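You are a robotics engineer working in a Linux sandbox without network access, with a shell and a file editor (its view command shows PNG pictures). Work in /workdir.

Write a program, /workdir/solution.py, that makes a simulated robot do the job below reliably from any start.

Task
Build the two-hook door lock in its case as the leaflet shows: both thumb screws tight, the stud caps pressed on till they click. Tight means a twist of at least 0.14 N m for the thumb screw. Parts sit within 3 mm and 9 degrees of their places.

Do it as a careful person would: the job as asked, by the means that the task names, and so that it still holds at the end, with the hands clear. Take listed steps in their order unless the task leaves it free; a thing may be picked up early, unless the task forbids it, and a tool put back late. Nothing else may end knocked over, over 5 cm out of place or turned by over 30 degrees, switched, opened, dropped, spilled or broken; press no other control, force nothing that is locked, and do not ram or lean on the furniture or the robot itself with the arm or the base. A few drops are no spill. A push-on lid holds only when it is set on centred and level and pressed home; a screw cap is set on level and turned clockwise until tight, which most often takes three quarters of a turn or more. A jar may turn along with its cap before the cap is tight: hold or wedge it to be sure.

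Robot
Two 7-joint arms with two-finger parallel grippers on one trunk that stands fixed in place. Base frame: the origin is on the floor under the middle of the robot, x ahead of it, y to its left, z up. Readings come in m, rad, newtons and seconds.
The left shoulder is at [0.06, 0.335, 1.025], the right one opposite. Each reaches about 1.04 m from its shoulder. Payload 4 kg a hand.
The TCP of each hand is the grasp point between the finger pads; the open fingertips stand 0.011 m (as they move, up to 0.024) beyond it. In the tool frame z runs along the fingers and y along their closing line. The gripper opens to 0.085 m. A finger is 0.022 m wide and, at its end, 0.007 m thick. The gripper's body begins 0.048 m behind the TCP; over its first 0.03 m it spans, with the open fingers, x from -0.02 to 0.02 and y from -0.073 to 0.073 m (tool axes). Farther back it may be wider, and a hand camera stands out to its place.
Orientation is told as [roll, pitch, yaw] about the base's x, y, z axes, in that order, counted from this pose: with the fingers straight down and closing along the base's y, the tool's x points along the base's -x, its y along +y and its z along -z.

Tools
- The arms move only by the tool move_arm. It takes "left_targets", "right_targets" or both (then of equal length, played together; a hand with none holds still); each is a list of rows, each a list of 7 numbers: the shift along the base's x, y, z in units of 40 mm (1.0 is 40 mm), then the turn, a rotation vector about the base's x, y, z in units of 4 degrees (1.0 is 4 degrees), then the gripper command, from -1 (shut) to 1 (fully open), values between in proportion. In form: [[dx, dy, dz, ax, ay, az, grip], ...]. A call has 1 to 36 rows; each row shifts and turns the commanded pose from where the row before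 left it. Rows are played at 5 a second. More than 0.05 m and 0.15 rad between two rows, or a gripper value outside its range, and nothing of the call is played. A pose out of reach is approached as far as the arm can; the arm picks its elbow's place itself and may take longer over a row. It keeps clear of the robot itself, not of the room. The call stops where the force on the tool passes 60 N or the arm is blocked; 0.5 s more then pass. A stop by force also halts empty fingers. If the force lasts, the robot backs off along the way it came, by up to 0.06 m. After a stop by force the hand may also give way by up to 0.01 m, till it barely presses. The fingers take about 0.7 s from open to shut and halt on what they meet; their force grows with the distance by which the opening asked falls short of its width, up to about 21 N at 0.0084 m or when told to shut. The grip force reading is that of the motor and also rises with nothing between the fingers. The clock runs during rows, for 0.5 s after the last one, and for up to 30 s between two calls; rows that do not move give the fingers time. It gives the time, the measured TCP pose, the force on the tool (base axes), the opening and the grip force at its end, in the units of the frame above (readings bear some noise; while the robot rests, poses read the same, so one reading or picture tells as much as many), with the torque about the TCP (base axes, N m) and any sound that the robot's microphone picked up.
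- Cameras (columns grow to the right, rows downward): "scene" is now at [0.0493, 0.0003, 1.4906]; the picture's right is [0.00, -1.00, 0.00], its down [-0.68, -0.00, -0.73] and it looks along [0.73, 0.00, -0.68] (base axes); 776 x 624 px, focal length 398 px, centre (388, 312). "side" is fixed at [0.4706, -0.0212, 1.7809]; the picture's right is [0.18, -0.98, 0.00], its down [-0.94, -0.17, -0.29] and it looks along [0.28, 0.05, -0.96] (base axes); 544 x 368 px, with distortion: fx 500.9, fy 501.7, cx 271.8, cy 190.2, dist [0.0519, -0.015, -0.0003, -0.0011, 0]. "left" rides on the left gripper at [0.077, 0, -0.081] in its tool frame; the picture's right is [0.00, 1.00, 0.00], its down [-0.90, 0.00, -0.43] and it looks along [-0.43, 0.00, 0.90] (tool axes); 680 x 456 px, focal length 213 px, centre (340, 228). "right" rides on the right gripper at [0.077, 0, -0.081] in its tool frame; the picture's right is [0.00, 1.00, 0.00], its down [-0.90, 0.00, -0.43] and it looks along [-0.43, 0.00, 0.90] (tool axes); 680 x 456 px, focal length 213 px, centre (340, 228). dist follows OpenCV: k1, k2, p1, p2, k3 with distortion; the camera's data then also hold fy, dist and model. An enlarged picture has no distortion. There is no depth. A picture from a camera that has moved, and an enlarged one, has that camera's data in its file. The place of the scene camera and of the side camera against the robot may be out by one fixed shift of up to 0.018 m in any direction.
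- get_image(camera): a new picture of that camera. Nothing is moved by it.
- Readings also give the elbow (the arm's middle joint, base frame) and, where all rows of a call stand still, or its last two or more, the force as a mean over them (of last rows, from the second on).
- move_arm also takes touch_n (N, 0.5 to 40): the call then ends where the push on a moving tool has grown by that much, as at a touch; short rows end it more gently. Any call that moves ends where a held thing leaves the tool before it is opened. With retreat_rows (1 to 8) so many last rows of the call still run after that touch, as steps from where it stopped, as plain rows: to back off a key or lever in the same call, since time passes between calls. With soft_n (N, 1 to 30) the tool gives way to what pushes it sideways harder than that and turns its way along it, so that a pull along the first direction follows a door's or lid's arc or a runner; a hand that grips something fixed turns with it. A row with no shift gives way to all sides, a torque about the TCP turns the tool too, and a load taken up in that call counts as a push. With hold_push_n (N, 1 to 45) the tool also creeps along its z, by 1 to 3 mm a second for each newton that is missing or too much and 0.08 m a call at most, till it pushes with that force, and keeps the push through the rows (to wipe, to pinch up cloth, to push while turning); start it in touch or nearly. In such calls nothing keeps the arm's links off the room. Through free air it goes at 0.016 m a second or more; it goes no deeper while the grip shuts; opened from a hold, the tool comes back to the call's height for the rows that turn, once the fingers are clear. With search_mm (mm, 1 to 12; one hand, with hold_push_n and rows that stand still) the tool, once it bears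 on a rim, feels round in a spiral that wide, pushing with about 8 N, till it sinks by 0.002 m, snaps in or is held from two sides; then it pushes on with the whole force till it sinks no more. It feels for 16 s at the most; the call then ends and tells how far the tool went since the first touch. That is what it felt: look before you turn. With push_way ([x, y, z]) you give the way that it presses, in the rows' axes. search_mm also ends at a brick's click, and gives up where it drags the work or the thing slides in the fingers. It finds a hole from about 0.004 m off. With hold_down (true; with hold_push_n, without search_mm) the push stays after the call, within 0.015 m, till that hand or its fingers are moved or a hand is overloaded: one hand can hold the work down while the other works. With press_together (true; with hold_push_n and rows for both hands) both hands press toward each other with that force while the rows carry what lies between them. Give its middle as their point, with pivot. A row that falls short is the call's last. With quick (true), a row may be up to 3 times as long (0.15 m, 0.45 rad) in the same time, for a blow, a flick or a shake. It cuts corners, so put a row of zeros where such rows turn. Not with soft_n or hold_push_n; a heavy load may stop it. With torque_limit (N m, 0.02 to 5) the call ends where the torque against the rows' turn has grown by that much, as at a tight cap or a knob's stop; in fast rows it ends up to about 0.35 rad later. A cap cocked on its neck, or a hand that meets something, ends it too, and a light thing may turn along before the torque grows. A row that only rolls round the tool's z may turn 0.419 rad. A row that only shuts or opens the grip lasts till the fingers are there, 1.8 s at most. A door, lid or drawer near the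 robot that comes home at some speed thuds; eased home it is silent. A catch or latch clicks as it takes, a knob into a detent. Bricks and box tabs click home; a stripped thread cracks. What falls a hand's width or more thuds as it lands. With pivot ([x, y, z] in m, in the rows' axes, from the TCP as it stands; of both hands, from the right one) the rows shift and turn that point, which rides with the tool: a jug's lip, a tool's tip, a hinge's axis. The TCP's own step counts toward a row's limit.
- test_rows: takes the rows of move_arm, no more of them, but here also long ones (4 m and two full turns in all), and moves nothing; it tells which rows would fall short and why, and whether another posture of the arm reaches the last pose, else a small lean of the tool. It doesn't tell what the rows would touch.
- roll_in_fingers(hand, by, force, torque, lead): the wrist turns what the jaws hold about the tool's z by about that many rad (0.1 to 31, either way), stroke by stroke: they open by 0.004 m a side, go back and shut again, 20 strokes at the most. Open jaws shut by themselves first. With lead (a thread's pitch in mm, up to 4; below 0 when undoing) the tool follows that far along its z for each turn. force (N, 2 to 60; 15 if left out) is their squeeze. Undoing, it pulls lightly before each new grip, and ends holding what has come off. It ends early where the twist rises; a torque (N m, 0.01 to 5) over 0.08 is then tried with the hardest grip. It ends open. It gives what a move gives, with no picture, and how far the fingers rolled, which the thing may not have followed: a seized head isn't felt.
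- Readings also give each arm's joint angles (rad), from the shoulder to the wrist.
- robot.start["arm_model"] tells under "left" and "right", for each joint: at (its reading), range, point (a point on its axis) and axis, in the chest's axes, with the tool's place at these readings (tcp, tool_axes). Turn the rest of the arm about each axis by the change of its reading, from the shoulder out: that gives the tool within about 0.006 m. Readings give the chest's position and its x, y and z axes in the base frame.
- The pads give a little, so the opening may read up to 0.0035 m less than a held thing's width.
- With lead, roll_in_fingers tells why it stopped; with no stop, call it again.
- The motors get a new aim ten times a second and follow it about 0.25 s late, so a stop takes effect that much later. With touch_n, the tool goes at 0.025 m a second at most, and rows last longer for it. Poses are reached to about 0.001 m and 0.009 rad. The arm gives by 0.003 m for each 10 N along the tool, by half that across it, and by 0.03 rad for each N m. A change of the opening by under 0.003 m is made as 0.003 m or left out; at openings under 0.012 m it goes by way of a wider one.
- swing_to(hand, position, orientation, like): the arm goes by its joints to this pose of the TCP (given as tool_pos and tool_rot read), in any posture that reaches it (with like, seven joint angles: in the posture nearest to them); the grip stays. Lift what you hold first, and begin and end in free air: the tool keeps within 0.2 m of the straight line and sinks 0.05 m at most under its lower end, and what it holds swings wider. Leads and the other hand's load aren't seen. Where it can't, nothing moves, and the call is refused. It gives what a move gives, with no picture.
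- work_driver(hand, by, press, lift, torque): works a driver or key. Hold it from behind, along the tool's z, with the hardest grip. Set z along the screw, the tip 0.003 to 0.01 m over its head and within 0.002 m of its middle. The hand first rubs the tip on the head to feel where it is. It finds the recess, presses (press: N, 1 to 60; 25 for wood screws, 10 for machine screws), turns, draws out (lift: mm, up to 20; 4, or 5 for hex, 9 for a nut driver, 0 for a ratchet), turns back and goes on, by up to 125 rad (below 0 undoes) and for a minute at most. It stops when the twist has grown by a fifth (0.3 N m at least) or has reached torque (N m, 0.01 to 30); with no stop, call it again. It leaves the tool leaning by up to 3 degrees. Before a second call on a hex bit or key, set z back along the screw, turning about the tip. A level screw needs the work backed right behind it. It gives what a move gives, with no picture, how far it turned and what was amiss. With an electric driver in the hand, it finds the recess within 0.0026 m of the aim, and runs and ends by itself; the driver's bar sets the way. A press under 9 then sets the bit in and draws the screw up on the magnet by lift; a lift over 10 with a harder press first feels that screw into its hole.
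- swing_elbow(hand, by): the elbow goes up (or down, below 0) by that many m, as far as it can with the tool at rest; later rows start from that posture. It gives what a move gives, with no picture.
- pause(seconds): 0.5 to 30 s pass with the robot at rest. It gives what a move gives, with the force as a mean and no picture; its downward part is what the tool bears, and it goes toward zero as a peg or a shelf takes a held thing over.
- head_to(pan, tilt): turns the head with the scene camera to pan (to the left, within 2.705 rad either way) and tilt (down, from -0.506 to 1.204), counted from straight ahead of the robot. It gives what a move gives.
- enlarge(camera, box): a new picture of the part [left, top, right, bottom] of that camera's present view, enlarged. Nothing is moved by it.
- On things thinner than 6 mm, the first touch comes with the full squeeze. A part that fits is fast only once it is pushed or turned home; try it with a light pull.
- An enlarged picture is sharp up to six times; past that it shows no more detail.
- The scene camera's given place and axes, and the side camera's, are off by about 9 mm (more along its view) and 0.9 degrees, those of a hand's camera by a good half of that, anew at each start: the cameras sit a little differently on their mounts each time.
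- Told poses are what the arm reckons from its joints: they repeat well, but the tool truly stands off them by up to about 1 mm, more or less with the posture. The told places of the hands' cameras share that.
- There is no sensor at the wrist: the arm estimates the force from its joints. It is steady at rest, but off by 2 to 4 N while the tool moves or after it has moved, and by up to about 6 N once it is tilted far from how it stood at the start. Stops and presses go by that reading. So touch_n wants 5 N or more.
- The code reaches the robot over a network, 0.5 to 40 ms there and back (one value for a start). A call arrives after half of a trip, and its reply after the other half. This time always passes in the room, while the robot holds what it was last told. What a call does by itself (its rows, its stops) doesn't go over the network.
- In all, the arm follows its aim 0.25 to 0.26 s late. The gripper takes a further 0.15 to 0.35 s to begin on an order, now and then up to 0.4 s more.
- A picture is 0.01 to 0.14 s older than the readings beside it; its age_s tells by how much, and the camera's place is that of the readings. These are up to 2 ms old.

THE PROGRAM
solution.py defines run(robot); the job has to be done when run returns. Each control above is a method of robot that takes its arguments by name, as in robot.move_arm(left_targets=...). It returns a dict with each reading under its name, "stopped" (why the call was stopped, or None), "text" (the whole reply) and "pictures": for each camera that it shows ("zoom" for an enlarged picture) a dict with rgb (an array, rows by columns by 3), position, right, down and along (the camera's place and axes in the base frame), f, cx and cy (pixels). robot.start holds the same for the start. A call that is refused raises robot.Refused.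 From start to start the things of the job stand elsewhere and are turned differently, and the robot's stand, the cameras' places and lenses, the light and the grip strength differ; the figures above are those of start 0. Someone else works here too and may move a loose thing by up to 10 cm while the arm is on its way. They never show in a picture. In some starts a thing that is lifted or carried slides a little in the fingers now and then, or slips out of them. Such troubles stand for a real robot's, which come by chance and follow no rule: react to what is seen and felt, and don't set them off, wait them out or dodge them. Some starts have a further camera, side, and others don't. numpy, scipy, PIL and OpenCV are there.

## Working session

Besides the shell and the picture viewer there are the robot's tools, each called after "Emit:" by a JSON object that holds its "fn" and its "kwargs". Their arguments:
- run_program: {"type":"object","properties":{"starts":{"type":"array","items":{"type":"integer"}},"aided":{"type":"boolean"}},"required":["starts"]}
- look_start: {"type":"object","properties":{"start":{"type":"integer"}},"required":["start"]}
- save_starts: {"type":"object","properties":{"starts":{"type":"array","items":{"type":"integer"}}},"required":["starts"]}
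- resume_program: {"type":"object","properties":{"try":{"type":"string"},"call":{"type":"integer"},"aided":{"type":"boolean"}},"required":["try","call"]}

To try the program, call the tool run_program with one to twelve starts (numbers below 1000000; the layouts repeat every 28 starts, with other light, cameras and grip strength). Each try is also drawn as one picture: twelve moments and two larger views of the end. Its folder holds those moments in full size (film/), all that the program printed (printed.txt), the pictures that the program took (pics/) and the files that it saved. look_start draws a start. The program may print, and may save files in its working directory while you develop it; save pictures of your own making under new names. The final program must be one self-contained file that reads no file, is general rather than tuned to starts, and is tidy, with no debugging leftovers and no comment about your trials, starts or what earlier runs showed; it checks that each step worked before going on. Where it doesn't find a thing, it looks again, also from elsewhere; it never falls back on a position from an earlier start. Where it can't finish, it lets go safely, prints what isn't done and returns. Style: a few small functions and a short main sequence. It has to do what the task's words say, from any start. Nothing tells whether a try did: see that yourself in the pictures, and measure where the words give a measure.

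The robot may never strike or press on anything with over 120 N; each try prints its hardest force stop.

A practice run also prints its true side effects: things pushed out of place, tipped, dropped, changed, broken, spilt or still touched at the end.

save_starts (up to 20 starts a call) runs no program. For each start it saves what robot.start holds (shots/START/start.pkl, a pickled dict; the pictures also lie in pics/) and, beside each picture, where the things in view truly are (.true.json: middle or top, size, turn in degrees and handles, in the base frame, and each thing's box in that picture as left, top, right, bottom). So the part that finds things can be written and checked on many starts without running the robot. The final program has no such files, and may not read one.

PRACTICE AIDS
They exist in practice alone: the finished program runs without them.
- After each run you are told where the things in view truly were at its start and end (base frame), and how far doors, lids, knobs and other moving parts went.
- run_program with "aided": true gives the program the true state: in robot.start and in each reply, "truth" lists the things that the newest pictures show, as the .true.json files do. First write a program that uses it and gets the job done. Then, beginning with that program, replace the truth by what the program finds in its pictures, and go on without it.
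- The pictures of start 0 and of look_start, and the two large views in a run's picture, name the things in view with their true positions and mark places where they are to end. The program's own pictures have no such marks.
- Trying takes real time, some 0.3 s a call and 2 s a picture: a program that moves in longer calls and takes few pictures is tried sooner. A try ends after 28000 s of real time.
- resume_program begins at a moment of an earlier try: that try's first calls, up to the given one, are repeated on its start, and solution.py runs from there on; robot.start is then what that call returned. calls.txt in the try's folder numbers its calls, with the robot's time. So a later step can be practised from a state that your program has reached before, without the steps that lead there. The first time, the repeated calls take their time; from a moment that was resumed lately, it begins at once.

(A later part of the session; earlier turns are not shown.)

```bash
cd /workdir && cat src/40_hand.py src/50_plan.py
```

```text
# ---------------------------------------------------------------- the hands

DOWN = np.diag([-1.0, 1.0, -1.0])
STILL = np.zeros(6)
PICTURE = np.array([680, 456])
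ROW_UNITS = np.array([40, 40, 40, 4, 4, 4])
UPPER_ARM, FOREARM, WRIST, REACH = 421.0, 314.4, 309.5, 727.0
HOVER, APPROACH, RELEASE = 55.0, 7.0, 4.0
OWN_HALF_WIDTH = 425.0


class Trouble(Exception):
    """A step that did not work out."""


def tool_pose(x, y, z, yaw, pitch=0.0, roll=0.0):
    """The tool at a place, tipped from straight down about its own level axes and then yawed."""
    return pose((x, y, z), rot=turn((0, 0, yaw)) @ turn((roll, pitch, 0)) @ DOWN)


def raised(T, by):
    return pose((0, 0, by)) @ T


def tip_height(tool, opening):
    """How high over the table the pads' lowest corner is."""
    x, y, z, height = tool[2]
    return height + z * fingertip(opening) - abs(x) * PAD_WIDTH / 2 - abs(y) * (opening / 2 + PAD_THICKNESS) - TABLE


class Hand:
    """One arm with its gripper and camera. Its wrist and elbow keep within a bound on their side, clear of the room."""

    def __init__(self, robot, side, sign):
        self.robot, self.side, self.sign = robot, side, sign
        self.shoulder = 1000 * np.array(robot.start["chest position"]) + (60, 335 * sign, 0)
        self.home, self.bound = tool_pose(500, OWN_HALF_WIDTH * sign, 1000, 180), OWN_HALF_WIDTH
        self.asked, self.level, self.load, self.heard = FULLY_OPEN, 0.0, None, ""
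        self.read(robot.start)

    def read(self, reply):
        rot = Rotation.from_euler("xyz", reply[self.side + "_tool_rot"]).as_matrix() @ DOWN
        self.tool = raised(pose(1000 * np.array(reply[self.side + "_tool_pos"]), rot=rot), self.level)
        self.opening, self.joints = 1000 * reply[self.side + "_opening"], np.degrees(reply[self.side + "_joint angles"])
        self.elbow = 1000 * np.array(reply[self.side + "_elbow"])
        self.heard += str(reply.get("heard", ""))

    def call(self, control, **arguments):
        """Calls one of the robot's controls and takes in this hand's readings."""
        try:
            reply = getattr(self.robot, control)(**arguments)
        except self.robot.Refused as refusal:
            raise Trouble(f"{control} was refused: {refusal}") from refusal
        self.read(reply)
        if "left the tool" in (reply["stopped"] or ""):
            load, self.load, reply["stopped"] = self.load, None, None
            if load:
                raise Trouble(f"the {load.thing.kind.name} slipped out of the fingers")
        return reply

    def relevel(self, by):
        """Corrects the heights that the arm tells."""
        self.level, self.tool = self.level + by, raised(self.tool, by)

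    def stance(self, T):
        """The arguments of tool_pose for T, with the yaw in the span that this wrist can turn through."""
        lean = unit(T[:2, 2]) * arccos(-T[2, 2])
        tipping = np.array([lean[1], -lean[0], 0])
        yaw, outward = bearing(-(turn(-tipping) @ T[:3, 0])), bearing(T[:3, 3] - self.shoulder)
        roll, pitch, _ = turn((0, 0, -yaw)) @ tipping
        return np.r_[T[:3, 3], outward + self.sign * (self.sign * (yaw - outward) % 360), pitch, roll]

    def wrist_turn(self, T):
        return self.stance(T)[3] - bearing(T[:3, 3] - self.shoulder)

    def swing(self, place, wrist_turn):
        """Goes by its joints to a place, upright, where rows would drag the elbow out.

        With a load only the wrist turns; without, the elbow also comes back on top."""
        outward = bearing(place - self.shoulder)
        joints = np.array([-self.sign * outward, 45, 0, 70, 0, 65, 180 - self.sign * wrist_turn])
        if self.load:
            joints = np.r_[self.joints[:6], self.joints[6] - self.sign * (wrist_turn - self.wrist_turn(self.tool))]
        reply = self.call("swing_to", hand=self.side, position=((place - (0, 0, self.level)) / 1000).tolist(),
                          orientation=[0, 0, float(np.radians(outward + wrist_turn))],
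                          like=np.radians(joints.clip(-174, 174)).tolist())
        self.tuck_elbow()
        if reply["stopped"]:
            raise Trouble(f"the {self.side} arm was stopped")

    def tuck_elbow(self):
        """Brings an elbow that sticks out to the side back on top."""
        aside = np.cross(unit((apply(self.tool, (0, 0, -WRIST)) - self.shoulder) * (1, 1, 0)), self.elbow - self.shoulder)[2]
        if self.sign * aside > 25 and self.sign * self.elbow[1] > self.bound - 50:
            self.call("swing_elbow", hand=self.side, by=0.3)

    def strain(self, tools):
        """A cost for working at each of many poses, which is infinite where the arm can't."""
        along = tools[..., :3, 2]
        wrist = tools[..., :3, 3] - WRIST * along - self.shoulder
        span, outward = norm(wrist[..., :2], axis=-1), unit(wrist * (1, 1, 0))
        stretch = np.maximum(norm(wrist, axis=-1), np.hypot(span, wrist[..., 2] + HOVER))
        elbow = arccos((FOREARM ** 2 + stretch ** 2 - UPPER_ARM ** 2) / (2 * FOREARM * stretch))
        slope = (np.arctan2(wrist[..., 2] + HOVER, span) - np.radians(elbow))[..., None]
        forearm, under = np.cos(slope) * outward + np.sin(slope) * Z, np.sin(slope) * outward - np.cos(slope) * Z
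        bend = np.sum(forearm * along, -1)
        twist = arccos(-np.sum(unit(forearm - bend[..., None] * along) * tools[..., :3, 0], -1))
        out = self.sign * (wrist[..., 1] + self.shoulder[1])
        across, tilt = -np.minimum(out, self.sign * tools[..., 1, 3]), arccos(-along[..., 2])
        cost = (np.maximum(stretch - 705, 0) / 12 + np.maximum(35 - twist, 0) / 8 + tilt / 20 + (tilt / 42) ** 2 +
                np.maximum(across - 100, 0) / 60 + np.maximum(out + 60 - self.bound, 0) / 40)
        possible = ((stretch < REACH) & (span > 330) & (bend > -0.36) & (bend < 0.97) & (np.sum(under * along, -1) > -0.1) &
                    (twist > 20) & (across < 240) & (out < self.bound) & (tilt < 62))
        return np.where(possible, cost, np.inf)

    def within_reach(self, T):
        wrist = apply(T, (0, 0, -WRIST)) - self.shoulder
        beyond = norm(wrist[:2]) - np.sqrt((REACH + 2) ** 2 - wrist[2] ** 2)
        return pose((*(-max(beyond, 0) * unit(wrist[:2])), 0)) @ T

    def steps(self, *goals, stride=38.0):
        """Short nudges that take the tool by way of the goals."""
        steps, here, start = [], self.tool, self.stance(self.tool)
        for end in map(self.stance, goals):
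            count = int(np.ceil(max(norm((end - start)[:3]) / stride, norm((end - start)[3:]) / 7.5) - 0.01))
            for stance in np.linspace(start, end, count + 1)[1:]:
                there = self.within_reach(tool_pose(*stance))
                pieces = int(norm(offset(there, here)[:3]) / 48) + 1
                steps += [offset(there, here) / pieces] * pieces
                here, start = there, end
        return steps

    def play(self, steps, **options):
        """Plays nudges of the tool as rows, and tells whether they were stopped."""
        rows = [[*map(float, step / ROW_UNITS), 2 * self.asked / FULLY_OPEN - 1] for step in steps]
        return any(self.call("move_arm", **{self.side + "_targets": rows[k:k + 36]}, **options)["stopped"]
                   for k in range(0, len(rows), 36))

    def move(self, *goals, stride=38.0):
        """Goes through free air by way of the goals and comes to rest. Turns drag the elbow out, so it is watched."""
        for route in (goals, goals[-1:], goals[-1:]):
            steps = np.array(self.steps(*route, stride=stride) + [STILL] * 2)
            turned = np.cumsum(norm(steps[:, 3:], axis=1))
            for stretch in np.split(steps, np.flatnonzero(np.diff(turned // 16)) + 1):
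                stopped = self.play(stretch)
                if stopped or turned[-1] > 4:
                    self.tuck_elbow()
                if stopped:
                    raise Trouble(f"the {self.side} arm was stopped")
            if np.all(np.abs(offset(self.tool, self.within_reach(goals[-1]))) < 4):
                return
        raise Trouble(f"the {self.side} hand did not get to where it was sent")

    def feel(self, down, stride=2.0):
        """Goes slowly down by up to some way, and tells whether something was touched."""
        count = int(abs(down) / stride) + 1
        return self.play([np.r_[-Z * down / count, 0, 0, 0]] * count, touch_n=6.0)

    def press(self, force):
        self.play([STILL] * 5, hold_push_n=force, push_way=[0, 0, -1])

    def trim(self, goal, within):
        """Settles on a goal nearby. The arm ignores very short steps, so it makes those as a step out and one back."""
        least = np.array([2, 2, 2, 1.3, 1.3, 1.3])
        for _ in range(5):
            miss = offset(goal, self.tool)
            wrong = np.abs(miss) > within
            if not wrong.any():
                return
            change = wrong * (miss - 0.4 * np.clip(miss, -0.7, 0.7))
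            out = np.where(np.abs(change) < least, -np.sign(change) * least, 0)
            if self.play([out, change - out, STILL, STILL]):
                raise Trouble(f"the {self.side} hand was stopped")

    def open_to(self, opening):
        self.asked = float(np.clip(opening, 0, FULLY_OPEN))
        self.play([STILL] * 3)

    def let_go(self):
        """Opens a grip a little and lifts off the work."""
        self.load = None
        if not self.asked:
            self.open_to(self.opening + RELEASE + 0.5)
        clear = self.tool @ pose((0, 0, -20))
        self.move(clear, raised(clear, 25), stride=12)

    def picture(self, box=None):
        if box is None:
            return self.robot.get_image(camera=self.side)["pictures"][self.side]
        return self.robot.enlarge(camera=self.side, box=[int(v) for v in box])["pictures"]["zoom"]

    def gauge_camera(self):
        """Finds how the camera sits on the hand from where it shows the open fingers."""
        self.move(tool_pose(650, 300 * self.sign, 920, 270 * self.sign))
        whole = self.picture()
        self.f, self.tint = whole["f"], tint_of(whole["rgb"])
        close = [self.picture(box) for box in ((140, 240, 310, 354), (370, 240, 540, 354), (255, 342, 425, 456))]
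        told = pose(1000 * np.array(whole["position"]), rot=np.array([whole["right"], whole["down"], whole["along"]]).T)
        self.mount, here = inv(self.tool) @ told, np.eye(4)
        for pictures, shift in (([whole], 5.0), ([whole] + close, 1.5), (close, 1.0)):
            views = [View(p["rgb"].astype(np.float32), p["f"], (p["cx"] - 0.5, p["cy"] - 0.5), self.mount, here, KNUCKLES)
                     for p in pictures]
            found = fit(OPEN_FINGERS, here, freedom(here, [shift] * 3, [0.7] * 3), views)
            self.mount = inv(found.pose) @ self.mount
        if found.support < 0.35:
            raise Trouble(f"the {self.side} camera does not show its fingers")

    def view(self, boxes):
        """A view put together from rows of enlarged pictures."""
        pictures = [[self.picture(box) for box in row] for row in boxes]
        rgb = np.vstack([np.hstack([balanced(p["rgb"], self.tint) for p in row]) for row in pictures])
        first = pictures[0][0]
        return View(rgb, first["f"], (first["cx"] - 0.5, first["cy"] - 0.5), self.tool @ self.mount, self.tool,
                    gripper_boxes(self.opening)[:7])

    def overlook(self):
        return self.view([[(u, v, u + 255, v + 171) for u in (85, 340)] for v in (0, 171)])

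    def look(self, points, margin=8.0):
        """An enlarged view of the points, with a margin round them."""
        local = apply(inv(self.tool @ self.mount), points)
        depth = np.maximum(local[:, 2:], 20)
        pixels, rim = self.f * local[:, :2] / depth + PICTURE / 2, self.f * margin / depth
        low, high = np.clip([(pixels - rim).min(0), (pixels + rim).max(0)], 0, PICTURE)
        size = PICTURE * np.clip(((high - low) / PICTURE).max(), 0.2, 1)
        corner = np.clip((low + high - size) / 2, 0, PICTURE - size)
        return self.view([[np.round(np.r_[corner, corner + size])]])
# ---------------------------------------------------------------- choosing a hand, a grip and a way

NOTHING = np.zeros((0, 3))
DETOUR = 8.0
PLAIN = ("plunger", "detent", "guide", "lever")


@dataclass
class Hold:
    """A way to grip a part: the tool's pose in the part's frame with the fingers as deep as they need go."""
    grip: Grip
    tool: np.ndarray
    patch: np.ndarray
    cost: float

    def backed(self, by):
        return self.tool @ pose((0, 0, -by))

    def looseness(self, back):
        """A cost for how little of the pads, and how far from the grip's middle, bears on the part."""
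        x, _, z = apply(inv(self.backed(back)), self.patch).T
        bite = np.minimum(PAD_WIDTH / 2 - np.abs(x), fingertip(self.grip.width) - z)
        if bite.max() < 1.7:
            return np.inf
        return 10 / min(bite.max(), 7) + norm(self.patch[bite > 0, :2].mean(0) - self.grip.centre) / 6

    def clearance(self, T, points, spare, margin):
        """How far the tool must back off, with the part at T, to be clear of the table and the points."""
        tool, width = T @ self.tool, self.grip.width
        if tool[2, 2] > -0.45:
            return 99.0
        boxes = gripper_boxes(width, width + spare)
        lowest = np.where(tool[2, :3] > 0, boxes[:, 0], boxes[:, 1]) @ tool[2, :3] + tool[2, 3] - TABLE
        sunk = max(0.6 - lowest[:6].min(), 6 - lowest[6:].min()) / -tool[2, 2]
        crowded = overreach(tool, boxes, points, margin) + min(1.0, 0.1 * np.ptp(self.grip.heights))
        return np.clip(max(sunk, crowded), 0, 99)


def overreach(tool, boxes, points, margin):
    """How far the tool must back off along its axis for its boxes, widened by a margin, to be clear of the points."""
    x, y, z = apply(inv(tool), points).T
    near = (np.abs(x) < 110) & (np.abs(y) < 80) & (z < 30)
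    x, y, z = x[near], np.abs(y[near]), z[near]
    inside = [z[(x > low[0] - margin) & (x < high[0] + margin) & (y > low[1] - margin) & (y < high[1] + margin)] - high[2]
              for low, high in boxes if high[1] > 0]
    return -np.concatenate(inside + [[99.0]]).min()


def corner_grips(kind):
    """Grips on opposite corners of a plain small part, for where its faces can't be got at."""
    outline = kind.shape.solids[0].rings[1, :, :2]
    for across in range(0, 180, 15) if kind.name in PLAIN else ():
        frame = turn((0, 0, across))[:2, :2]
        ends = outline[[np.argmin(outline @ frame[:, 0]), np.argmax(outline @ frame[:, 0])]]
        width, skew = np.abs((ends[1] - ends[0]) @ frame)
        if across % 90 and skew < min(14, 0.45 * width):
            yield Grip(width, across, (-1, 1), (0, kind.shape.high[2] - skew / 3), 8 - skew / 2, ends.mean(0), 12)


@cache
def holds_of(kind):
    holds = []
    for grip in (*kind.grips, *corner_grips(kind)):
        bearings = range(0, 360, ROUND) if grip.across is None else (grip.across, grip.across + 180)
        (u0, u1), (z0, z1) = grip.span, grip.heights
        for across, shift, tilt in itertools.product(bearings, set(grip.shift * np.linspace(-1, 1, 5)), range(-180, 180, 10)):
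            frame = pose((*grip.centre, 0), across - 90)
            patch = apply(frame, np.mgrid[u0:u1 + 0.1, :1, z0:z1 + 0.1:0.5].reshape(3, -1).T)
            pinch = tool_pose(0, 0, (z0 + min(z1, z0 + 14)) / 2, 0, tilt)
            hold = Hold(grip, frame @ pinch @ pose((shift, 0, 8 - fingertip(grip.width))), patch, grip.cost + abs(shift) / 30)
            if any((rest @ hold.tool)[2, 2] < -0.45 for rest in kind.rests):
                own = overreach(hold.tool, gripper_boxes(grip.width + 1.5, grip.width + APPROACH), kind.shape.skin, 0)
                hold.tool = hold.backed(max(0, own + 1))
                holds += [hold] * bool(hold.looseness(0) < np.inf)
    return holds


@dataclass
class Plan:
    """A hand, its hold, its tool's pose in the part's frame, and which of the goals the part is to go to."""
    hand: Hand
    hold: Hold
    tool: np.ndarray
    goal: int
    cost: float


def around(points, T, radius=230):
    return points[norm(points[:, :2] - T[:2, 3], axis=1) < radius]


def best_plan(hands, thing, goals, extra, points):
    """The cheapest way to take a thing to one of the goals, each with an extra cost, or None."""
    start, goals = thing.pose, np.array(goals)
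    holds = [hold for hold in holds_of(thing.kind) if (start @ hold.tool)[2, 2] < -0.45]
    tools = np.array([hold.tool for hold in holds]).reshape(-1, 4, 4)
    bounds = np.array([hand.strain(start @ tools) + hand.strain(goals[:, None] @ tools) for hand in hands])
    bounds += np.array([hold.cost for hold in holds]) + np.reshape(extra, (-1, 1))
    near_start, near_goal = around(points, start), cache(lambda g: around(points, goals[g]))
    at_start = cache(lambda h: holds[h].clearance(start, near_start, APPROACH, 1.5))
    at_goal = cache(lambda g, h: holds[h].clearance(goals[g], near_goal(g), RELEASE, 0.5))
    start_cost = cache(lambda h: holds[h].looseness(at_start(h)))
    best, limit = None, np.inf
    for k, g, h in zip(*np.unravel_index(np.argsort(bounds, None), bounds.shape)):
        if not bounds[k, g, h] + 1.4 < limit or at_goal.cache_info().currsize > 2000:
            break
        if bounds[k, g, h] + start_cost(h) < limit:
            back = max(at_start(h), at_goal(g, h) - thing.kind.drop * (goals[g, 2, 3] > TABLE + 1))
            cost = bounds[k, g, h] + holds[h].looseness(back)
            if cost < limit:
                best, limit = Plan(hands[k], holds[h], holds[h].backed(back), g, cost), cost
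    return best


def hold_costs(hands, kind, places, points):
    """Half the cost of each hand and hold, for each of many places where a part lies the same way up."""
    holds, near = holds_of(kind), around(points, places[0])
    own = np.array([hold.cost + hold.looseness(hold.clearance(places[0], near, RELEASE, 0.5)) for hold in holds]) / 2
    usable = np.isfinite(own)
    tools = places[:, None] @ np.array([hold.tool for hold in holds])[usable]
    costs = np.full((len(places), len(hands), len(holds)), np.inf, np.float32)
    costs[:, :, usable] = own[usable] + np.stack([hand.strain(tools) for hand in hands], 1)
    return costs


def clear_spots(table, kind, rest, clouds, most=2000):
    """The roomiest places on the table where a part may be set down among the clouds of points, and a cost for each."""
    step = 20 if kind.shape.radius > 60 else 30
    spots = np.array([pose((x, y, TABLE), yaw) for yaw in range(0, 360, 30)
                      for x in range(520, 790, step) for y in range(-440, 441, step)]) @ rest
    sample = kind.shape.skin[::len(kind.shape.skin) // 150 + 1]
    room = table.room(clouds, sample @ spots[:, :3, :3].transpose(0, 2, 1) + spots[:, None, :3, 3]).min(1)
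    if room.max() <= 14:
        raise Trouble(f"there is no room for the {kind.name}")
    best = np.argsort(np.random.default_rng(0).uniform(0, 15, len(room)) - np.minimum(room, 45))
    best = best[room[best] > 14][:most]
    return spots[best], np.maximum(45 - room[best], 0) / 5


def stopovers(hands, table, thing, clouds, goal, lock):
    """The best places to set a thing down on its way to a goal in the lock, and what each leaves to be paid.

    A part that has fallen over is stood upright first, which may take several stops."""
    kind, groups = thing.kind, []

    def costs_at(places):
        palms = np.einsum("sij,hj->shi", places, [hold.tool @ (0, 0, -90, 1) for hold in holds_of(kind)])
        cramped = (palms[..., 2] < TABLE + 75) & (table.room([*clouds, table.backdrop], palms, edge=False) < 65)
        return hold_costs(hands, kind, places, NOTHING) + np.float32(8) * cramped[:, None]

    for rest in kind.rests[:1 if thing.upright else None]:
        places, crowding = clear_spots(table, kind, rest, clouds, 2000 if thing.upright else 500)
        leaving, lying = costs_at(places), np.full(len(places), 0 if rest is kind.rests[0] else np.inf)
        for lean in [rest] if thing.upright else kind.leans(rest):
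            spots = places @ inv(rest) @ lean
            groups.append((spots, crowding, lying, leaving, leaving if lean is rest else costs_at(spots)))
    spots, crowding, lying, leaving, arriving = map(np.concatenate, zip(*groups))
    onward = (leaving + hold_costs(hands, kind, goal[None], lock)).min((1, 2)) + crowding + lying
    for _ in range(3):
        by_hold = (arriving + onward[:, None, None]).min(0)
        onward = np.minimum(onward, (leaving + by_hold).min((1, 2)) + crowding + DETOUR)
    onward += norm(spots[:, :2, 3] - thing.pose[:2, 3], axis=1) / 200
    whole = (arriving + hold_costs(hands, kind, thing.pose[None], np.concatenate(clouds))).min((1, 2)) + onward
    best = np.argsort(whole)[:200]
    return spots[best], onward[best]


SITE = np.array([(x, y, 0) for x in np.linspace(-126, 126, 43) for y in np.linspace(-32, 36, 12)] +
                [(x, y, 0) for x in np.linspace(-66, 80, 25) for y in np.linspace(-53, -32, 5)])


def in_the_way(thing, site):
    """How far a thing is from where the lock will take up room with the case at a site."""
    return cdist(thing.skin[::len(thing.skin) // 60 + 1, :2], apply(site, SITE)[:, :2]).min()


def site_costs(hands, table, case, things):
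    """Sites for the case, its present one first, with a cost for the reach and the clearing that each would take."""
    sites = np.array([case.pose] + [pose((x, y, TABLE), side * 90 + yaw) for side in BOTH for yaw in range(-30, 31, 10)
                                    for x in range(550, 720, 10) for y in range(-150, 151, 10)])
    points = SITE @ sites[:, :3, :3].transpose(0, 2, 1) + sites[:, None, :3, 3]
    room = table.room([thing.skin for thing in things if not thing.kind.grips], points).min(1)
    sites, points, room = (values[room > 8] for values in (sites, points, room))
    costs = np.maximum(25 - room, 0) / 6 + np.maximum(70 - table.room([], points).min(1), 0) / 15
    costs += np.array([5.0 * (not np.allclose(site, case.pose)) for site in sites])
    for thing in things:
        if thing.kind.grips and thing is not case:
            gap = table.room([thing.skin], points, edge=False).min(1)
            costs += np.where(gap < 12, 20 if thing.kind.name == "screw" else 12, np.maximum(35 - gap, 0) / 8)
    for name, *seat in LEAFLET:
        seats = sites[:, :3, :3] @ seat + sites[:, :3, 3]
        spans = np.array([norm(seats[:, :2] - hand.shoulder[:2], axis=1) for hand in hands])
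        costs += np.maximum(spans.min(0) - 690, 0) / (1 if name == "screw" else 6)
        for thing in (thing for thing in things if thing.kind.name == name):
            far = [max(norm(thing.middle[:2] - hand.shoulder[:2]) - 710, 0) / 25 for hand in hands]
            direct = (np.maximum(spans - 680, 0) / 10 + np.array(far)[:, None]).min(0)
            costs += np.minimum(direct, min(far) + 8) / thing.kind.count
    return sites, costs
```

```bash
cd /workdir && cat src/60_bench.py
```

```text
# ---------------------------------------------------------------- looking at things and moving them

OUTLOOKS = ((660, 110, 370), (620, 40, 300), (690, 190, 440))
TURNING_LANE = (580.0, 660.0)
# The likely shifts and turns of a held part in the tool's axes: gripped firmly, after a slide, after a long one.
SLIDES = (((0.7, 0.3, 0.2), (0.3, 0.3, 1)), ((3, 0.3, 3), (0.5, 6, 2)), ((6, 0.3, 6), (0.5, 15, 4)))


@dataclass
class Load:
    """A held thing, its pose in the tool's frame, and the width at which it is gripped."""
    thing: Thing
    held: np.ndarray
    width: float


def missing(things):
    return [kind for kind in KINDS.values() for _ in range(kind.count - sum(thing.kind is kind for thing in things))]


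def other_rests(thing):
    """All the ways in which a thing might lie on the table where it is."""
    kind, middle = thing.kind, thing.middle
    return [pose((*middle[:2], TABLE), yaw) @ pose(apply(rest, kind.shape.middle) * (-1, -1, 0)) @ rest
            for rest in kind.rests for yaw in kind.yaws(rest, 20)]


def credit(shape, found, view):
    """The evidence for a fit, of which little is left where the table shows inside its outline.

    Where it turns up a hole or mark (a shape's last solid), the view has to show that too."""
    mark, outline = shape.solids[-1], contour(shape, found.pose, view)
    evidence = found.evidence * (1 - outline.bareness(0.5, 70)) ** 6 if found.evidence > 0 else 0.0
    if not mark.hole or found.pose[2, 2] * (1 if mark.rim == UPPER else -1) < 0.9:
        return evidence
    rim = apply(found.pose, mark.rings[mark.rim])
    inside, outside = (np.median(view.colours(view.project(rim + by * (rim - rim.mean(0)))[None]), 1) for by in (-0.5, 0.3))
    return evidence * (1.6 if norm(inside - outside) > 0.2 * norm(inside + outside) else 0.5)


def locate_in_hand(hand, doubt=0.08):
    """Finds how a held thing sits in the fingers; a slide is believed where it suits the picture better by doubt."""
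    load = hand.load
    if abs(hand.opening - load.width) > 3:
        hand.load = Load(load.thing, load.held, hand.opening) if hand.opening > 2 else None
        raise Trouble(f"the {load.thing.kind.name} slipped in the fingers")
    shape, guess = load.thing.kind.shape, hand.tool @ load.held
    view, pinch = hand.look(apply(guess, shape.corners)), hand.tool @ pose((0, 0, fingertip(load.width) - 5))
    fits = [fit(shape, guess, freedom(guess, shifts, turns, pinch), [view]) for shifts, turns in SLIDES]
    load.held = inv(hand.tool) @ fits[np.argmax([found.support - k * doubt for k, found in enumerate(fits)])].pose


class Bench:
    """The two hands, the table, the things on it that are known, and the site of the lock."""

    def __init__(self, robot):
        self.hands = [Hand(robot, "left", 1), Hand(robot, "right", -1)]
        self.things, self.table, self.site, self.surveys = [], None, None, 0

    @property
    def lock(self):
        return [thing for thing in self.things if thing.seat is not None]

    @property
    def loose(self):
        return [thing for thing in self.things if thing.seat is None]

    def whole_lock(self):
        """The lock as far as it is built, as one thing."""
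        kind = Kind("lock", 1, "grey", 360)
        kind.shape = Assembly([(thing.kind.shape, inv(self.site) @ thing.pose) for thing in self.lock])
        return Thing(kind, self.site)

    def note_lock_at(self, place, yaw):
        site = pose((*place[:2], TABLE), yaw)
        for thing in self.lock:
            thing.pose = site @ inv(self.site) @ thing.pose
        self.site = site

    def obstacles(self, but=None):
        return np.concatenate([thing.skin for thing in self.things if thing is not but] + [self.table.backdrop])

    def neighbours(self, thing):
        return [other.body for other in self.things if other is not thing and
                norm(other.middle - thing.middle) < other.kind.shape.radius + thing.kind.shape.radius + 20]

    def taken(self, but=None):
        """Clouds of points on the other things and on the lock's site."""
        site = [] if self.site is None else [apply(self.site, SITE)]
        return [thing.skin for thing in self.things if thing is not but] + site

    def use(self, hand):
        """Gets the other hand out of the way."""
        for other in self.hands:
            if other is not hand and norm(offset(other.tool, other.home)[:3]) > 20:
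                self.travel(other, other.home)
        return hand

    def travel(self, hand, goal):
        """Takes a hand and its load over everything to a goal, turning well off the leaflet."""
        change = hand.stance(goal) - hand.stance(hand.tool)
        if norm(change[:2]) < 8 and norm(change[3:]) < 5:
            return hand.move(raised(goal, max(0, -change[2])), goal)
        load = [apply(hand.load.held, hand.load.thing.kind.shape.corners)] if hand.load else []
        corners = np.concatenate([*load, *(list(itertools.product(*box.T)) for box in gripper_boxes(hand.opening))])
        ceiling = 12 + max([TABLE + 45] + [thing.corners[:, 2].max() for thing in self.things])

        def over(T, near=0.0, far=np.inf, spare=0.0):
            lift = max(0, ceiling + spare - apply(T, corners)[:, 2].min())
            return pose((np.clip(T[0, 3], near, far) - T[0, 3], 0, lift)) @ T

        near, far = TURNING_LANE
        if abs(hand.wrist_turn(goal) - hand.wrist_turn(hand.tool)) > 40:
            upright = over(tool_pose(*hand.stance(hand.tool)[:4]), near, far, 0 if hand.load else 40)
            hand.move(over(hand.tool), over(hand.tool, far=far), upright)
            hand.swing(hand.tool[:3, 3], hand.wrist_turn(goal))
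        hand.move(over(hand.tool), over(hand.tool, far=far), over(goal, far=far), over(goal), goal)

    def scan_table(self):
        """Views of the whole table, from other places each time."""
        x, *sides = OUTLOOKS[self.surveys % len(OUTLOOKS)]
        self.surveys, scans, tool = self.surveys + 1, [], tool_pose(0, 0, 0, 180, 15)
        for hand in self.hands:
            self.use(hand).asked = FULLY_OPEN
            hand.relevel(-hand.level)
            for y in sides:
                self.travel(hand, pose((x, y * hand.sign, TABLE + 360) - apply(tool, hand.mount[:3, 3])) @ tool)
                scans.append(Scan(hand.overlook()))
        return scans

    def survey(self, afresh=False):
        """Looks over the table till every thing is found, and takes a close look at those that have moved."""
        for k in range(len(OUTLOOKS)):
            scans, lock = self.scan_table(), self.lock
            if afresh and not k:
                self.things = lock
            whole = [self.whole_lock()] if lock else []
            known = [thing for thing in whole + self.loose if still_there(thing, scans, self.things)]
            wanted = [thing.kind for thing in whole if thing not in known] + missing(lock + known)
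            found = find_things(scans, wanted, known) if wanted else []
            self.things = lock + [thing for thing in known + found if thing.kind.name in KINDS]
            for thing in found:
                if thing.kind.name == "lock":
                    self.note_lock_at(thing.pose[:, 3], bearing(thing.pose[:, 0]))
            self.table = Table(scans, self.things)
            for hand in self.hands:
                hand.bound = max(OWN_HALF_WIDTH, self.table.half_width(hand.sign) - 60)
            for thing in found:
                if thing.fallen and thing.kind.grips:
                    self.locate(self.approach(thing, [thing.pose], [0], self.hands, 45).hand, thing)
            if len(found) == len(wanted):
                return

    def locate(self, hand, thing):
        """Finds a thing again from close by, however it lies if it may have fallen. If it is not there it is forgotten."""
        shape, racked, others = thing.kind.shape, thing.kind.name in RACKED, self.neighbours(thing)
        view = hand.look(thing.corners, 20 if thing.fallen else 12)

        def near(guess):
            turns = (2 * racked, 2 * racked, 1.5 if shape.radius > 60 and not thing.fallen else 5)
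            spread = freedom(guess, (2.5, 2.5, 3 if racked else 0.3), turns, pose(apply(guess, shape.middle)))
            return fit(shape, guess, spread, [view], others)

        yaws = range(0, 180, 15) if thing.kind.name == "cylinder" and thing.upright else (0,)
        found = best_fit(near(thing.pose @ pose(yaw=yaw)) for yaw in yaws)
        if thing.fallen:
            rival = max(map(near, other_rests(thing)), key=lambda rival: credit(shape, rival, view))
            found = rival if credit(shape, rival, view) > 1.1 * credit(shape, found, view) else found
        if found.support < (0.4 if thing.fallen else 0.33):
            self.things.remove(thing)
            raise Trouble(f"the {thing.kind.name} is not where it was")
        off_rack = racked and found.pose[2, 3] < TABLE + 3.5
        thing.pose = pose((*found.pose[:2, 3], TABLE), bearing(found.pose[:, 0])) if off_rack else found.pose

    def locate_lock(self, hand, seat, others=()):
        """Finds the lock again, and the hand's height over it, as they are at a seat."""
        lock, focus = self.whole_lock(), seat[:3, 3]
        view = hand.look(lock.corners, 5)
        for wide, least in ((1, 0.42), (3, 0.3)):
            found = fit(*lock.body, freedom(lock.pose, (2 * wide, 2 * wide, 1), (0.3, 0.3, wide)), [view], others)
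            if found.support > least:
                there, yaw = apply(found.pose, focus), bearing(found.pose[:, 0])
                hand.relevel(TABLE + focus[2] - there[2])
                return self.note_lock_at(there - turn((0, 0, yaw)) @ focus, yaw)
        raise Trouble("the lock is not where it was")

    def approach(self, thing, goals, extra, hands, height):
        """Plans how to take a thing to one of the goals, and brings the open fingers to a height over their grasp."""
        plan = best_plan(hands, thing, goals, extra, self.obstacles(thing))
        if plan is None:
            raise Trouble(f"no hand can take the {thing.kind.name} there")
        self.use(plan.hand).asked = min(FULLY_OPEN, plan.hold.grip.width + APPROACH)
        self.travel(plan.hand, raised(thing.pose @ plan.tool, height))
        return plan

    def reach_down(self, hand, grasp):
        """Lowers the open fingers to a grasp, and tells whether they got there.

        Where the table is near and within their reach they touch it first, which gives the true height."""
        hand.trim(raised(grasp, 10), (0.6, 0.6, 2, 0.6, 0.6, 0.8))
        gap = tip_height(grasp, hand.opening)
        if gap > 14 or overreach(raised(grasp, -gap), gripper_boxes(hand.opening), self.obstacles(), 0.5) > -2:
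            return not hand.feel(hand.tool[2, 3] - grasp[2, 3], stride=3) or hand.tool[2, 3] < grasp[2, 3] + 1.5
        touched = hand.feel(tip_height(hand.tool, hand.opening) + 6)
        error = tip_height(hand.tool, hand.opening)
        if not touched or error > 2.5:
            return False
        hand.relevel(-error)
        return not hand.play([np.r_[Z * max(gap, 1), 0, 0, 0], STILL])

    def grip(self, thing, plan):
        """Grips a thing from just over it and lifts it. A hold that fails is liked less from then on."""
        hand, grasp, width = plan.hand, thing.pose @ plan.tool, plan.hold.grip.width
        reached = self.reach_down(hand, grasp)
        self.things.remove(thing)
        if reached:
            hand.open_to(0)
        if abs(hand.opening - width) > 2.5:
            plan.hold.cost += 3
            raise Trouble(f"the fingers did not close on the {thing.kind.name}")
        hand.load = Load(thing, pose((inv(hand.tool) @ grasp)[:3, 3] * (1, 0, 1)) @ inv(plan.tool), width)
        hand.move(raised(hand.tool, 36), stride=12)

    def pick(self, thing, goals, extra):
        """Looks at a thing from close by and takes it up so that it can go to one of the goals."""
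        hand, up = self.approach(thing, goals, extra, self.hands, 45).hand, thing.pose[2, :3]
        self.locate(hand, thing)
        if up @ thing.pose[2, :3] < 0.9:
            raise Trouble(f"the {thing.kind.name} lies another way up")
        plan = self.approach(thing, goals, extra, [hand], 10)
        self.grip(thing, plan)
        return plan

    def set_down(self, hand, spot):
        """Sets a held thing down on the table."""
        load = hand.load
        self.travel(hand, raised(spot, 45) @ inv(load.held))
        locate_in_hand(hand)
        goal = spot @ inv(load.held)
        goal = raised(goal, max(0, -tip_height(goal, load.width)))
        hand.move(raised(goal, 12), stride=15)
        hand.feel(17)
        load.thing.pose = load.thing.kind.settled(pose((*(hand.tool - goal)[:2, 3], 0)) @ spot)
        if hand.tool[2, 3] > goal[2, 3] + 4:
            self.table.top[self.table.cells(load.thing.skin)] = False
            raise Trouble(f"something is in the way of the {load.thing.kind.name}")
        self.things.append(load.thing)
        hand.let_go()

    def shift(self, thing, spots, extra):
        """Takes a thing to one of some spots on the table."""
        plan = self.pick(thing, spots, extra)
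        self.set_down(plan.hand, spots[plan.goal])

    def stopovers(self, thing, goal):
        lock = np.concatenate([other.skin for other in self.lock] + [self.table.backdrop])
        return stopovers(self.hands, self.table, thing, self.taken(thing), goal, lock)

    def put_aside(self, thing):
        """Takes a loose part to a free spot from which it can go to its seat later."""
        seat = next(pose(seat) for name, *seat in LEAFLET if name == thing.kind.name)
        self.shift(thing, *self.stopovers(thing, self.site @ seat))

    def make_room(self, thing):
        """Puts the nearest loose part aside, where one crowds a thing."""
        gaps = {other: cdist(other.skin[::5], thing.skin[::5]).min() for other in self.loose
                if other is not thing and other.kind.grips}
        if min(gaps.values(), default=np.inf) > 70:
            raise Trouble(f"no hand can take the {thing.kind.name}")
        self.put_aside(min(gaps, key=gaps.get))

    def free_hands(self):
        """Sets down what a hand still holds, to be found anew, and lifts the hands off the work."""
        for hand in self.hands:
            if hand.load:
                kind, grasp = hand.load.thing.kind, inv(hand.load.held)
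                groups = [clear_spots(self.table, kind, rest, self.taken()) for rest in kind.rests]
                spots, costs = map(np.concatenate, zip(*groups))
                costs += hand.strain(spots @ grasp) + norm(spots[:, :2, 3] - hand.tool[:2, 3], axis=1) / 100
                if not np.isfinite(costs).any():
                    raise Trouble(f"there is no room for the {kind.name}")
                self.set_down(hand, spots[costs.argmin()])
                self.things.pop()
            elif hand.tool[2, 3] < TABLE + 100:
                hand.let_go()
```

```bash
cd /workdir && cat src/70_job.py; cat dev/harness.py
```

```text
# ---------------------------------------------------------------- the job

TRIES = 10
TIGHT_NM, LAST_TWIST_NM = 0.15, 0.25
# Where a part is aimed at each try, off its seat along the tool's x and y.
AIMS = ((0, 0), (0, 0), (1, 0), (-1, 0), (0, 1), (0, -1), (1, 1), (-1, -1), (1, -1), (-1, 1))


def get_ready(bench):
    """Brings the arms into their working posture and gauges their cameras."""
    for hand in bench.hands:
        hand.swing(hand.home[:3, 3], hand.wrist_turn(hand.home))
    for hand in bench.hands:
        bench.use(hand).gauge_camera()


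def named(things, name):
    found = [thing for thing in things if thing.kind.name == name]
    if not found:
        raise Trouble(f"the {name} was not found")
    return found


def set_up_case(bench):
    """Puts the case where both hands reach it well, after clearing that place."""
    case, = named(bench.things, "case")
    sites, costs = site_costs(bench.hands, bench.table, case, bench.things)
    bench.site = sites[costs.argmin()]
    for thing in bench.loose:
        if thing is not case and thing.kind.grips and in_the_way(thing, bench.site) < 10:
            bench.put_aside(thing)
    if not np.allclose(bench.site, case.pose):
        bench.shift(case, [bench.site], [0])
    bench.site, case.seat = case.pose, np.eye(4)


def place_of(bench, kind, seat):
    """Where a seat is now, going by the part that it mates with."""
    mate, = named(bench.lock, MATES.get(kind.name, "case"))
    place = pose(mate.pose[:3, 3], bearing(mate.pose[:, 0])) @ inv(mate.seat) @ seat
    return raised(place, TABLE + seat[2, 3] - place[2, 3])


def fetch(bench, kind, goals):
    """Takes up a part for one of the goals, first standing it up or moving it where that makes for a better way."""
    def direct_cost(thing):
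        plan = thing.upright and best_plan(bench.hands, thing, goals, [0] * len(goals), bench.obstacles(thing))
        return plan.cost if plan else np.inf

    thing = min(named(bench.loose, kind.name), key=direct_cost)
    for _ in range(4):
        direct = direct_cost(thing)
        if direct < 12:
            break
        spots, extra = bench.stopovers(thing, goals[0])
        detour = best_plan(bench.hands, thing, spots, extra, bench.obstacles(thing))
        if detour and detour.cost + DETOUR / 2 < direct:
            bench.shift(thing, spots, extra)
        elif direct == np.inf:
            bench.make_room(thing)
        else:
            break
    return thing, bench.pick(thing, goals, [0] * len(goals))


def press_home(hand, goal, short):
    """Presses on a held part that has met something, and tells whether it is at most short of its seat."""
    if hand.tool[2, 3] > goal[2, 3] + 0.7:
        hand.press(12)
    return hand.tool[2, 3] < goal[2, 3] + short


def click_on(hand, place):
    """Presses the cap at a place with the shut fingertips, and tells whether it has clicked and not popped off since."""
    def clicked():
        return hand.heard.rfind("snap") > hand.heard.rfind("pop")

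    over, opening = hand.tool, hand.asked
    touch = pose(apply(place, SHAPES["cap"].high * Z), rot=over[:3, :3]) @ pose((0, 0, -fingertip(0)))
    hand.open_to(0)
    hand.move(raised(touch, 12), stride=12)
    hand.feel(16)
    for force in (32, 42):
        if not clicked():
            hand.press(force)
    hand.move(raised(touch, 20), over, stride=12)
    hand.open_to(opening)
    return clicked()


def insert(bench, hand, seat):
    """Lowers a held part into its seat and lets go of it."""
    load, kind, hand.heard = hand.load, hand.load.thing.kind, ""
    for k, aim in enumerate(AIMS):
        bench.travel(hand, raised(place_of(bench, kind, seat), kind.entry + 25) @ inv(load.held))
        locate_in_hand(hand, 0.02 if k == 1 else 0.08)
        bench.locate_lock(hand, seat, [(kind.shape, hand.tool @ load.held)])
        goal = place_of(bench, kind, seat) @ inv(load.held) @ pose((*aim, 0))
        hand.move(raised(goal, kind.entry + 4), stride=12)
        hand.trim(raised(goal, kind.entry + 4), (0.3, 0.3, 2, 0.4, 0.4, 0.2 if kind.shape.radius > 60 else 0.6))
        hand.feel(kind.entry + 8)
        if press_home(hand, goal, min(4 + k, 6)):
            return hand.let_go()
        hand.move(raised(hand.tool, kind.entry + 12), stride=12)
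    raise Trouble(f"the {kind.name} does not go in")


def inspect(bench, hand, thing, seat, depth=1.0):
    """Looks at a part in the lock, and gives its fit as it is and its pose if it is level and at its seat's height."""
    thing.pose = place_of(bench, thing.kind, seat)
    bench.locate_lock(hand, seat, [thing.body] * (thing.seat is None))
    thing.pose = place_of(bench, thing.kind, seat)
    view, others = hand.look(thing.corners), bench.neighbours(thing)
    free = fit(*thing.body, freedom(thing.pose, (1, 1, depth), (1, 1, 2)), [view], others)
    return free, fit(*thing.body, freedom(thing.pose, (1, 1, 0), (0, 0, 2)), [view], others).pose


def fit_part(bench, name, *seat):
    """Puts a part into its seat and sees that it sits there."""
    kind = KINDS[name]
    seats = [pose(seat, yaw) for yaw in range(0, 360, kind.period)]
    thing, plan = fetch(bench, kind, [place_of(bench, kind, seat) for seat in seats])
    hand, seat = plan.hand, seats[plan.goal]
    for again, least in ((False, 0.4), (True, 0.2), (True, 0.2)):
        if again:
            bench.travel(hand, raised(thing.pose @ plan.tool, 10))
            bench.grip(thing, plan)
        insert(bench, hand, seat)
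        home = name != "cap" or click_on(hand, place_of(bench, kind, seat))
        bench.things.append(thing)
        found, level = inspect(bench, hand, thing, seat)
        miss = offset(found.pose, thing.pose)
        if home and found.support > least and norm(miss[:2]) < 2.5 and abs(miss[2]) < 2.2 and norm(miss[3:]) < 6:
            thing.pose, thing.seat = level, seat
            return
        if found.support > 0.4:
            thing.pose = found.pose
    raise Trouble(f"the {name} does not sit right")


def turn_till_tight(hand, travel):
    """Rolls a gripped screw in till it is tight, gives it a last hard twist, and tells whether it then stays tight.

    Between the rolls the open fingers follow the head down, by its travel at most."""
    def resists(by, torque):
        reply = hand.call("roll_in_fingers", hand=hand.side, by=by, torque=torque, lead=1.0)
        return "torque asked for" in (reply["stopped"] or "")

    start = hand.tool[2, 3]
    for rolls in range(1, 7):
        if resists(31, TIGHT_NM):
            resists(1, LAST_TWIST_NM)
            if resists(1, TIGHT_NM):
                return True
        hand.trim(raised(hand.tool, start - min(2 * rolls, travel) - hand.tool[2, 3]), (2, 2, 0.6, 2, 2, 2))
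    return False


def tighten(bench, screw):
    """Grips a screw's head from straight above, turns it tight and sees that it has gone home."""
    head = screw.kind.grips[0]
    grasps = np.array([tool_pose(0, 0, head.heights[0] + 4 + fingertip(head.width), yaw) for yaw in range(0, 360, ROUND)])
    costs = np.array([hand.strain(screw.pose @ grasps) for hand in bench.hands])
    k, g = np.unravel_index(costs.argmin(), costs.shape)
    hand, grasp = bench.use(bench.hands[k]), grasps[g]
    hand.asked = head.width + APPROACH
    bench.travel(hand, raised(screw.pose @ grasp, 45))
    bench.locate_lock(hand, screw.seat)
    goal = screw.pose @ grasp
    hand.move(raised(goal, 10), stride=12)
    if not bench.reach_down(hand, goal):
        raise Trouble("the fingers met something over the screw")
    hand.open_to(0)
    hand.press(6)
    hand.asked = head.width + APPROACH
    tight = turn_till_tight(hand, screw.pose[2, 3] - TABLE - TIGHT_SCREW_HEIGHT)
    hand.let_go()
    screw.seat = raised(screw.seat, TIGHT_SCREW_HEIGHT - screw.seat[2, 3])
    found, _ = inspect(bench, hand, screw, screw.seat, depth=2.0)
    short = found.pose[2, 3] - screw.pose[2, 3]
    if not tight or short > 2:
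        screw.pose = raised(screw.pose, max(0, short))
        raise Trouble("the screw is not tight")


def tighten_screws(bench):
    for screw in named(bench.lock, "screw")[::-1]:
        tighten(bench, screw)


def withdraw(bench):
    bench.free_hands()
    bench.use(None)


def persist(bench, step, *arguments):
    """Does a step, with a new look at the table after each failure, and tells whether it got done.

    At every fourth try it no longer trusts what it took the loose things for."""
    for attempt in range(TRIES):
        try:
            if attempt and bench.table:
                bench.free_hands()
                bench.survey(afresh=attempt % 4 == 0)
            step(bench, *arguments)
            return True
        except Trouble as trouble:
            print(f"Trouble: {trouble}.")
    return False


def run(robot):
    bench = Bench(robot)
    steps = [("ready the hands", get_ready), ("find the parts", Bench.survey), ("set the case ready", set_up_case),
             *((f"fit the {part[0]}", fit_part, *part) for part in INSIDE), ("tighten the screws", tighten_screws),
             *((f"fit the {part[0]}", fit_part, *part) for part in OUTSIDE)]
    while steps and persist(bench, *steps[0][1:]):
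        steps.pop(0)
    persist(bench, withdraw)
    print("Not done: " + ", ".join(step[0] for step in steps) + "." if steps else "The lock is built.")
import pickle as _pk, json as _js, glob as _gl, os as _os, time as _tm, sys, traceback
np.set_printoptions(suppress=True,linewidth=200,precision=2)
_N=[0]
def start_no(): return int(_os.getcwd().split('start')[-1].split('_')[0])
def overlay(v,items,tag,others=()):
    im=v.rgb[:,:,::-1].clip(0,255).astype(np.uint8).copy()
    for shape,T in items:
        c=contour(shape,T,v,others,spacing=5,most=900)
        for u,o in zip(v.project(c.points),c.outline): cv2.circle(im,tuple(np.round(u*16).astype(int)),12,(255,0,255) if o else (255,200,0),-1,cv2.LINE_AA,4)
    cv2.putText(im,tag,(4,16),0,.55,(0,0,255),2); cv2.imwrite(f'o{_N[0]:03d}.jpg',im)
def sp(T): return f"{T[:3,3].round(1)} {turn_vector(T).round(1)}"
_LOG=open('log.txt','w'); _T=[0]; _CALLS=[0]; _B=[None]; _R=[None]
def log(*a): _flush(); print(f'{_T[0]:.0f}s c{_CALLS[0]} o{_N[0]}',*a,file=_LOG,flush=True)
class _Robot:
    def __init__(s,r): s._r=r; s.start=r.start; s.Refused=r.Refused
    def __getattr__(s,n):
        f=getattr(s._r,n)
        def g(**a):
            _flush(); _CALLS[0]+=1
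            r=f(**a)
            if 'time_s' in r:
                _T[0]=r['time_s']; _R[0]=r
                if _B[0] and hasattr(_B[0],'hands') and -1e3*r['right_elbow'][1]>_B[0].hands[1].bound+10: log('  ELBOW',r['right_elbow'],_B[0].hands[1].bound)
            if n not in('enlarge','get_image'):
                extra=[l for l in r['text'].splitlines() if not l.startswith(('left_','right_','time_s','chest','head')) and 'joints allow' not in l and not l.startswith(('hardest press','stops so far')) and n!='swing_elbow' and 'changed by as much as was asked' not in l and not('touch_n' in a and 'touch' in l)]
                if extra: log('  text:',n,' | '.join(extra)[:300])
            return r
        return g
def _name(shape): return [(_name(s),T) for s,T in shape.bodies] if isinstance(shape,Assembly) else [k for k,s in SHAPES.items() if s is shape][0]
def _dumpview(v): return dict(rgb=cv2.imencode('.jpg',(v.rgb*.7).clip(0,255).astype(np.uint8),[1,95])[1],f=v.f,centre=v.centre,camera=v.camera,tool=v.tool,boxes=v.boxes)
_fit=fit; _PEND=[]
def _flush():
    if not _PEND: return
    P=_PEND[:]; _PEND.clear(); who,shape,guess,spread,v,others,f=max(P,key=lambda p:p[-1].support if len(P)<14 else p[-1].evidence); _N[0]+=1
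    name=_name(shape); short=name if isinstance(name,str) else 'lock'
    overlay(v,[(shape,f.pose)],f'{_N[0]} {who} {short} {f.support:.2f}',others)
    _pk.dump(dict(name=name,who=who,guess=guess,spread=spread,found=f.pose,others=[(_name(o),T) for o,T in others],**_dumpview(v)),open(f'f{_N[0]:03d}.pkl','wb'))
    show=P if len(P)<4 else [P[0],(who,shape,P[0][2],spread,v,others,f)]
    fr=v.tool[:3,:3].T if who=='locate_in_hand' else np.eye(3)
    log('   fit',who,short,' | '.join(f'{p[-1].support:.2f} {(offset(p[-1].pose,p[2]).reshape(2,3)@fr.T).ravel().round(1)}' for p in show))
def fit(shape,guess,spread,views,others=()):
    f=_fit(shape,guess,spread,views,others); fr=sys._getframe(1)
    while fr.f_code.co_name.startswith('<') or fr.f_code.co_name in('near','best_fit'): fr=fr.f_back
    if shape is OPEN_FINGERS:
        if len(views)==3: log('   gauge',f'{f.support:.2f}')
    elif views[0].size[0]==680: _PEND.append((fr.f_code.co_name,shape,guess,spread,views[0],others,f))
    return f
def _wrap(owner,name,before=None,after=None):
    g=globals(); old=getattr(owner,name) if owner else g[name]
    def new(*a,**k):
        if before: before(*a,**k)
        r=old(*a,**k)
        if after: after(r,*a,**k)
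        return r
    setattr(owner,name,new) if owner else g.__setitem__(name,new)
_GOAL=[None]
def _rel(h):
    o=offset(h.tool,_GOAL[0]).reshape(2,3); return (o@(_B[0].site[:3,:3] if _B[0].site is not None else np.eye(3))).ravel().round(1)
_wrap(Bench,'pick',lambda b,t,*a:log('PICK',t.kind.name,sp(t.pose)),lambda p,b,t,goals,e:log('  picked',p.hand.side,p.hold.grip.width,f'open {p.hand.opening:.1f} cost {p.cost:.1f} stance',p.hand.stance(p.hand.tool).round(),'goal',sp(goals[p.goal])))
_wrap(Bench,'reach_down',lambda b,h,g:setattr(h,'lv0',h.level),lambda r,b,h,g:log('   reach',r,f'level {h.lv0:.1f}->{h.level:.1f} gap {tip_height(g,h.opening):.1f} off',offset(h.tool,g).round(1)))
_wrap(Bench,'set_down',lambda b,h,s:log('  SETDOWN',h.load.thing.kind.name,sp(s)))
_wrap(None,'press_home',lambda h,g,s:(_GOAL.__setitem__(0,g),log('   touch',h.load.thing.kind.name,_rel(h),f'level {h.level:.1f}')),lambda r,h,g,s:log('   pressed',r,_rel(h),_R[0][h.side+'_force']))
_wrap(None,'inspect',None,lambda r,b,h,t,s,**k:log('  VERIFY',t.kind.name,f'{r[0].support:.2f}',offset(inv(b.site)@r[0].pose,s).round(1),'level',offset(inv(b.site)@r[1],s)[[0,1,5]].round(1)))
def _rolled(r,h,control,**a):
    if control=='roll_in_fingers': log('   rolled',a['by'],a['torque'],h.tool[:3,3].round(1),r[h.side+'_moment'],r.get('truth') and 'T')
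_wrap(Hand,'call',None,_rolled)
_SV=[0]
_wrap(Hand,'call',lambda h,c,**a:c=='swing_elbow' and log('   tuck',h.side,h.elbow.round()))
def _scanned(scans,b):
    _SV[0]+=1; _pk.dump(dict(views=[_dumpview(s.view) for s in scans],state=_state(b,0)),open(f's{_CALLS[0]:04d}.pkl','wb'))
_wrap(Bench,'scan_table',None,_scanned)
_wrap(None,'find_things',None,lambda r,s,w,k:log('SURVEY wanted',len(w) if len(w)>6 else [x.name for x in w],'found',len(r) if len(r)>6 else [(t.kind.name,sp(t.pose)) for t in r]))
def _state(b,step):
    return dict(start=start_no(),time=_T[0],calls=_CALLS[0],step=step,hands=[{k:v for k,v in h.__dict__.items() if k not in('robot','load')} for h in b.hands],
        things=[dict(t.__dict__,kind=t.kind.name) for t in b.things],table=b.table.__dict__ if b.table else None,
        rest={k:v for k,v in b.__dict__.items() if k not in('hands','things','table')})
def _restore(b,d):
    for h,x in zip(b.hands,d['hands']): h.__dict__.update(x)
    b.things=[Thing(**dict(t,kind=KINDS[t['kind']])) for t in d['things']]
    if d['table']: b.table=Table.__new__(Table); b.table.__dict__.update(d['table'])
    b.__dict__.update(d['rest']); _CALLS[0]=d['calls']; _T[0]=d['time']; _STEP[1]=d['step']
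_STEP=[0,0]; _init=Bench.__init__
def _init2(self,robot):
    t=robot.start['time_s']; _B[0]=self
    if 'left_tool_pos' not in robot.start or 'chest position' not in robot.start: robot.start.update(robot.pause(seconds=.5))
    _init(self,robot)
    if t==0: return
    for f in sorted(_gl.glob(f'/workdir/runs/*_start{start_no()}*/ck_*.pkl'))[::-1]:
        d=_pk.load(open(f,'rb'))
        if 'step' in d and abs(d['time']-t)<.6 and np.allclose([h['tool'][:2,3] for h in d['hands']],[1000*np.array(robot.start[s+'_tool_pos'][:2]) for s in('left','right')],atol=.5): _restore(self,d); log('resumed',f); return
    raise SystemExit('no checkpoint at %s'%t)
Bench.__init__=_init2
_persist=persist; _STOP=[999]
def persist(bench,step,*a):
    _STEP[0]+=1
    if _STEP[0]<_STEP[1]: return True
    if _STEP[0]>_STOP[0] and step is not withdraw: return False
    _pk.dump(_state(bench,_STEP[0]),open(f'ck_{_CALLS[0]:04d}.pkl','wb')); log('STEP',_STEP[0],step.__name__,*a[:1])
    return _persist(bench,step,*a)
_Trouble=Trouble.__init__
def _tr(self,*a): _Trouble(self,*a); log('TROUBLE',*a)
Trouble.__init__=_tr
_run=run
def run(robot):
    t=_tm.time()
    try: _run(_Robot(robot))
    except Exception: log(traceback.format_exc()); print('EXC',traceback.format_exc()[-300:])
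    log('END real',round(_tm.time()-t),'cpu',round(_tm.process_time()))
```

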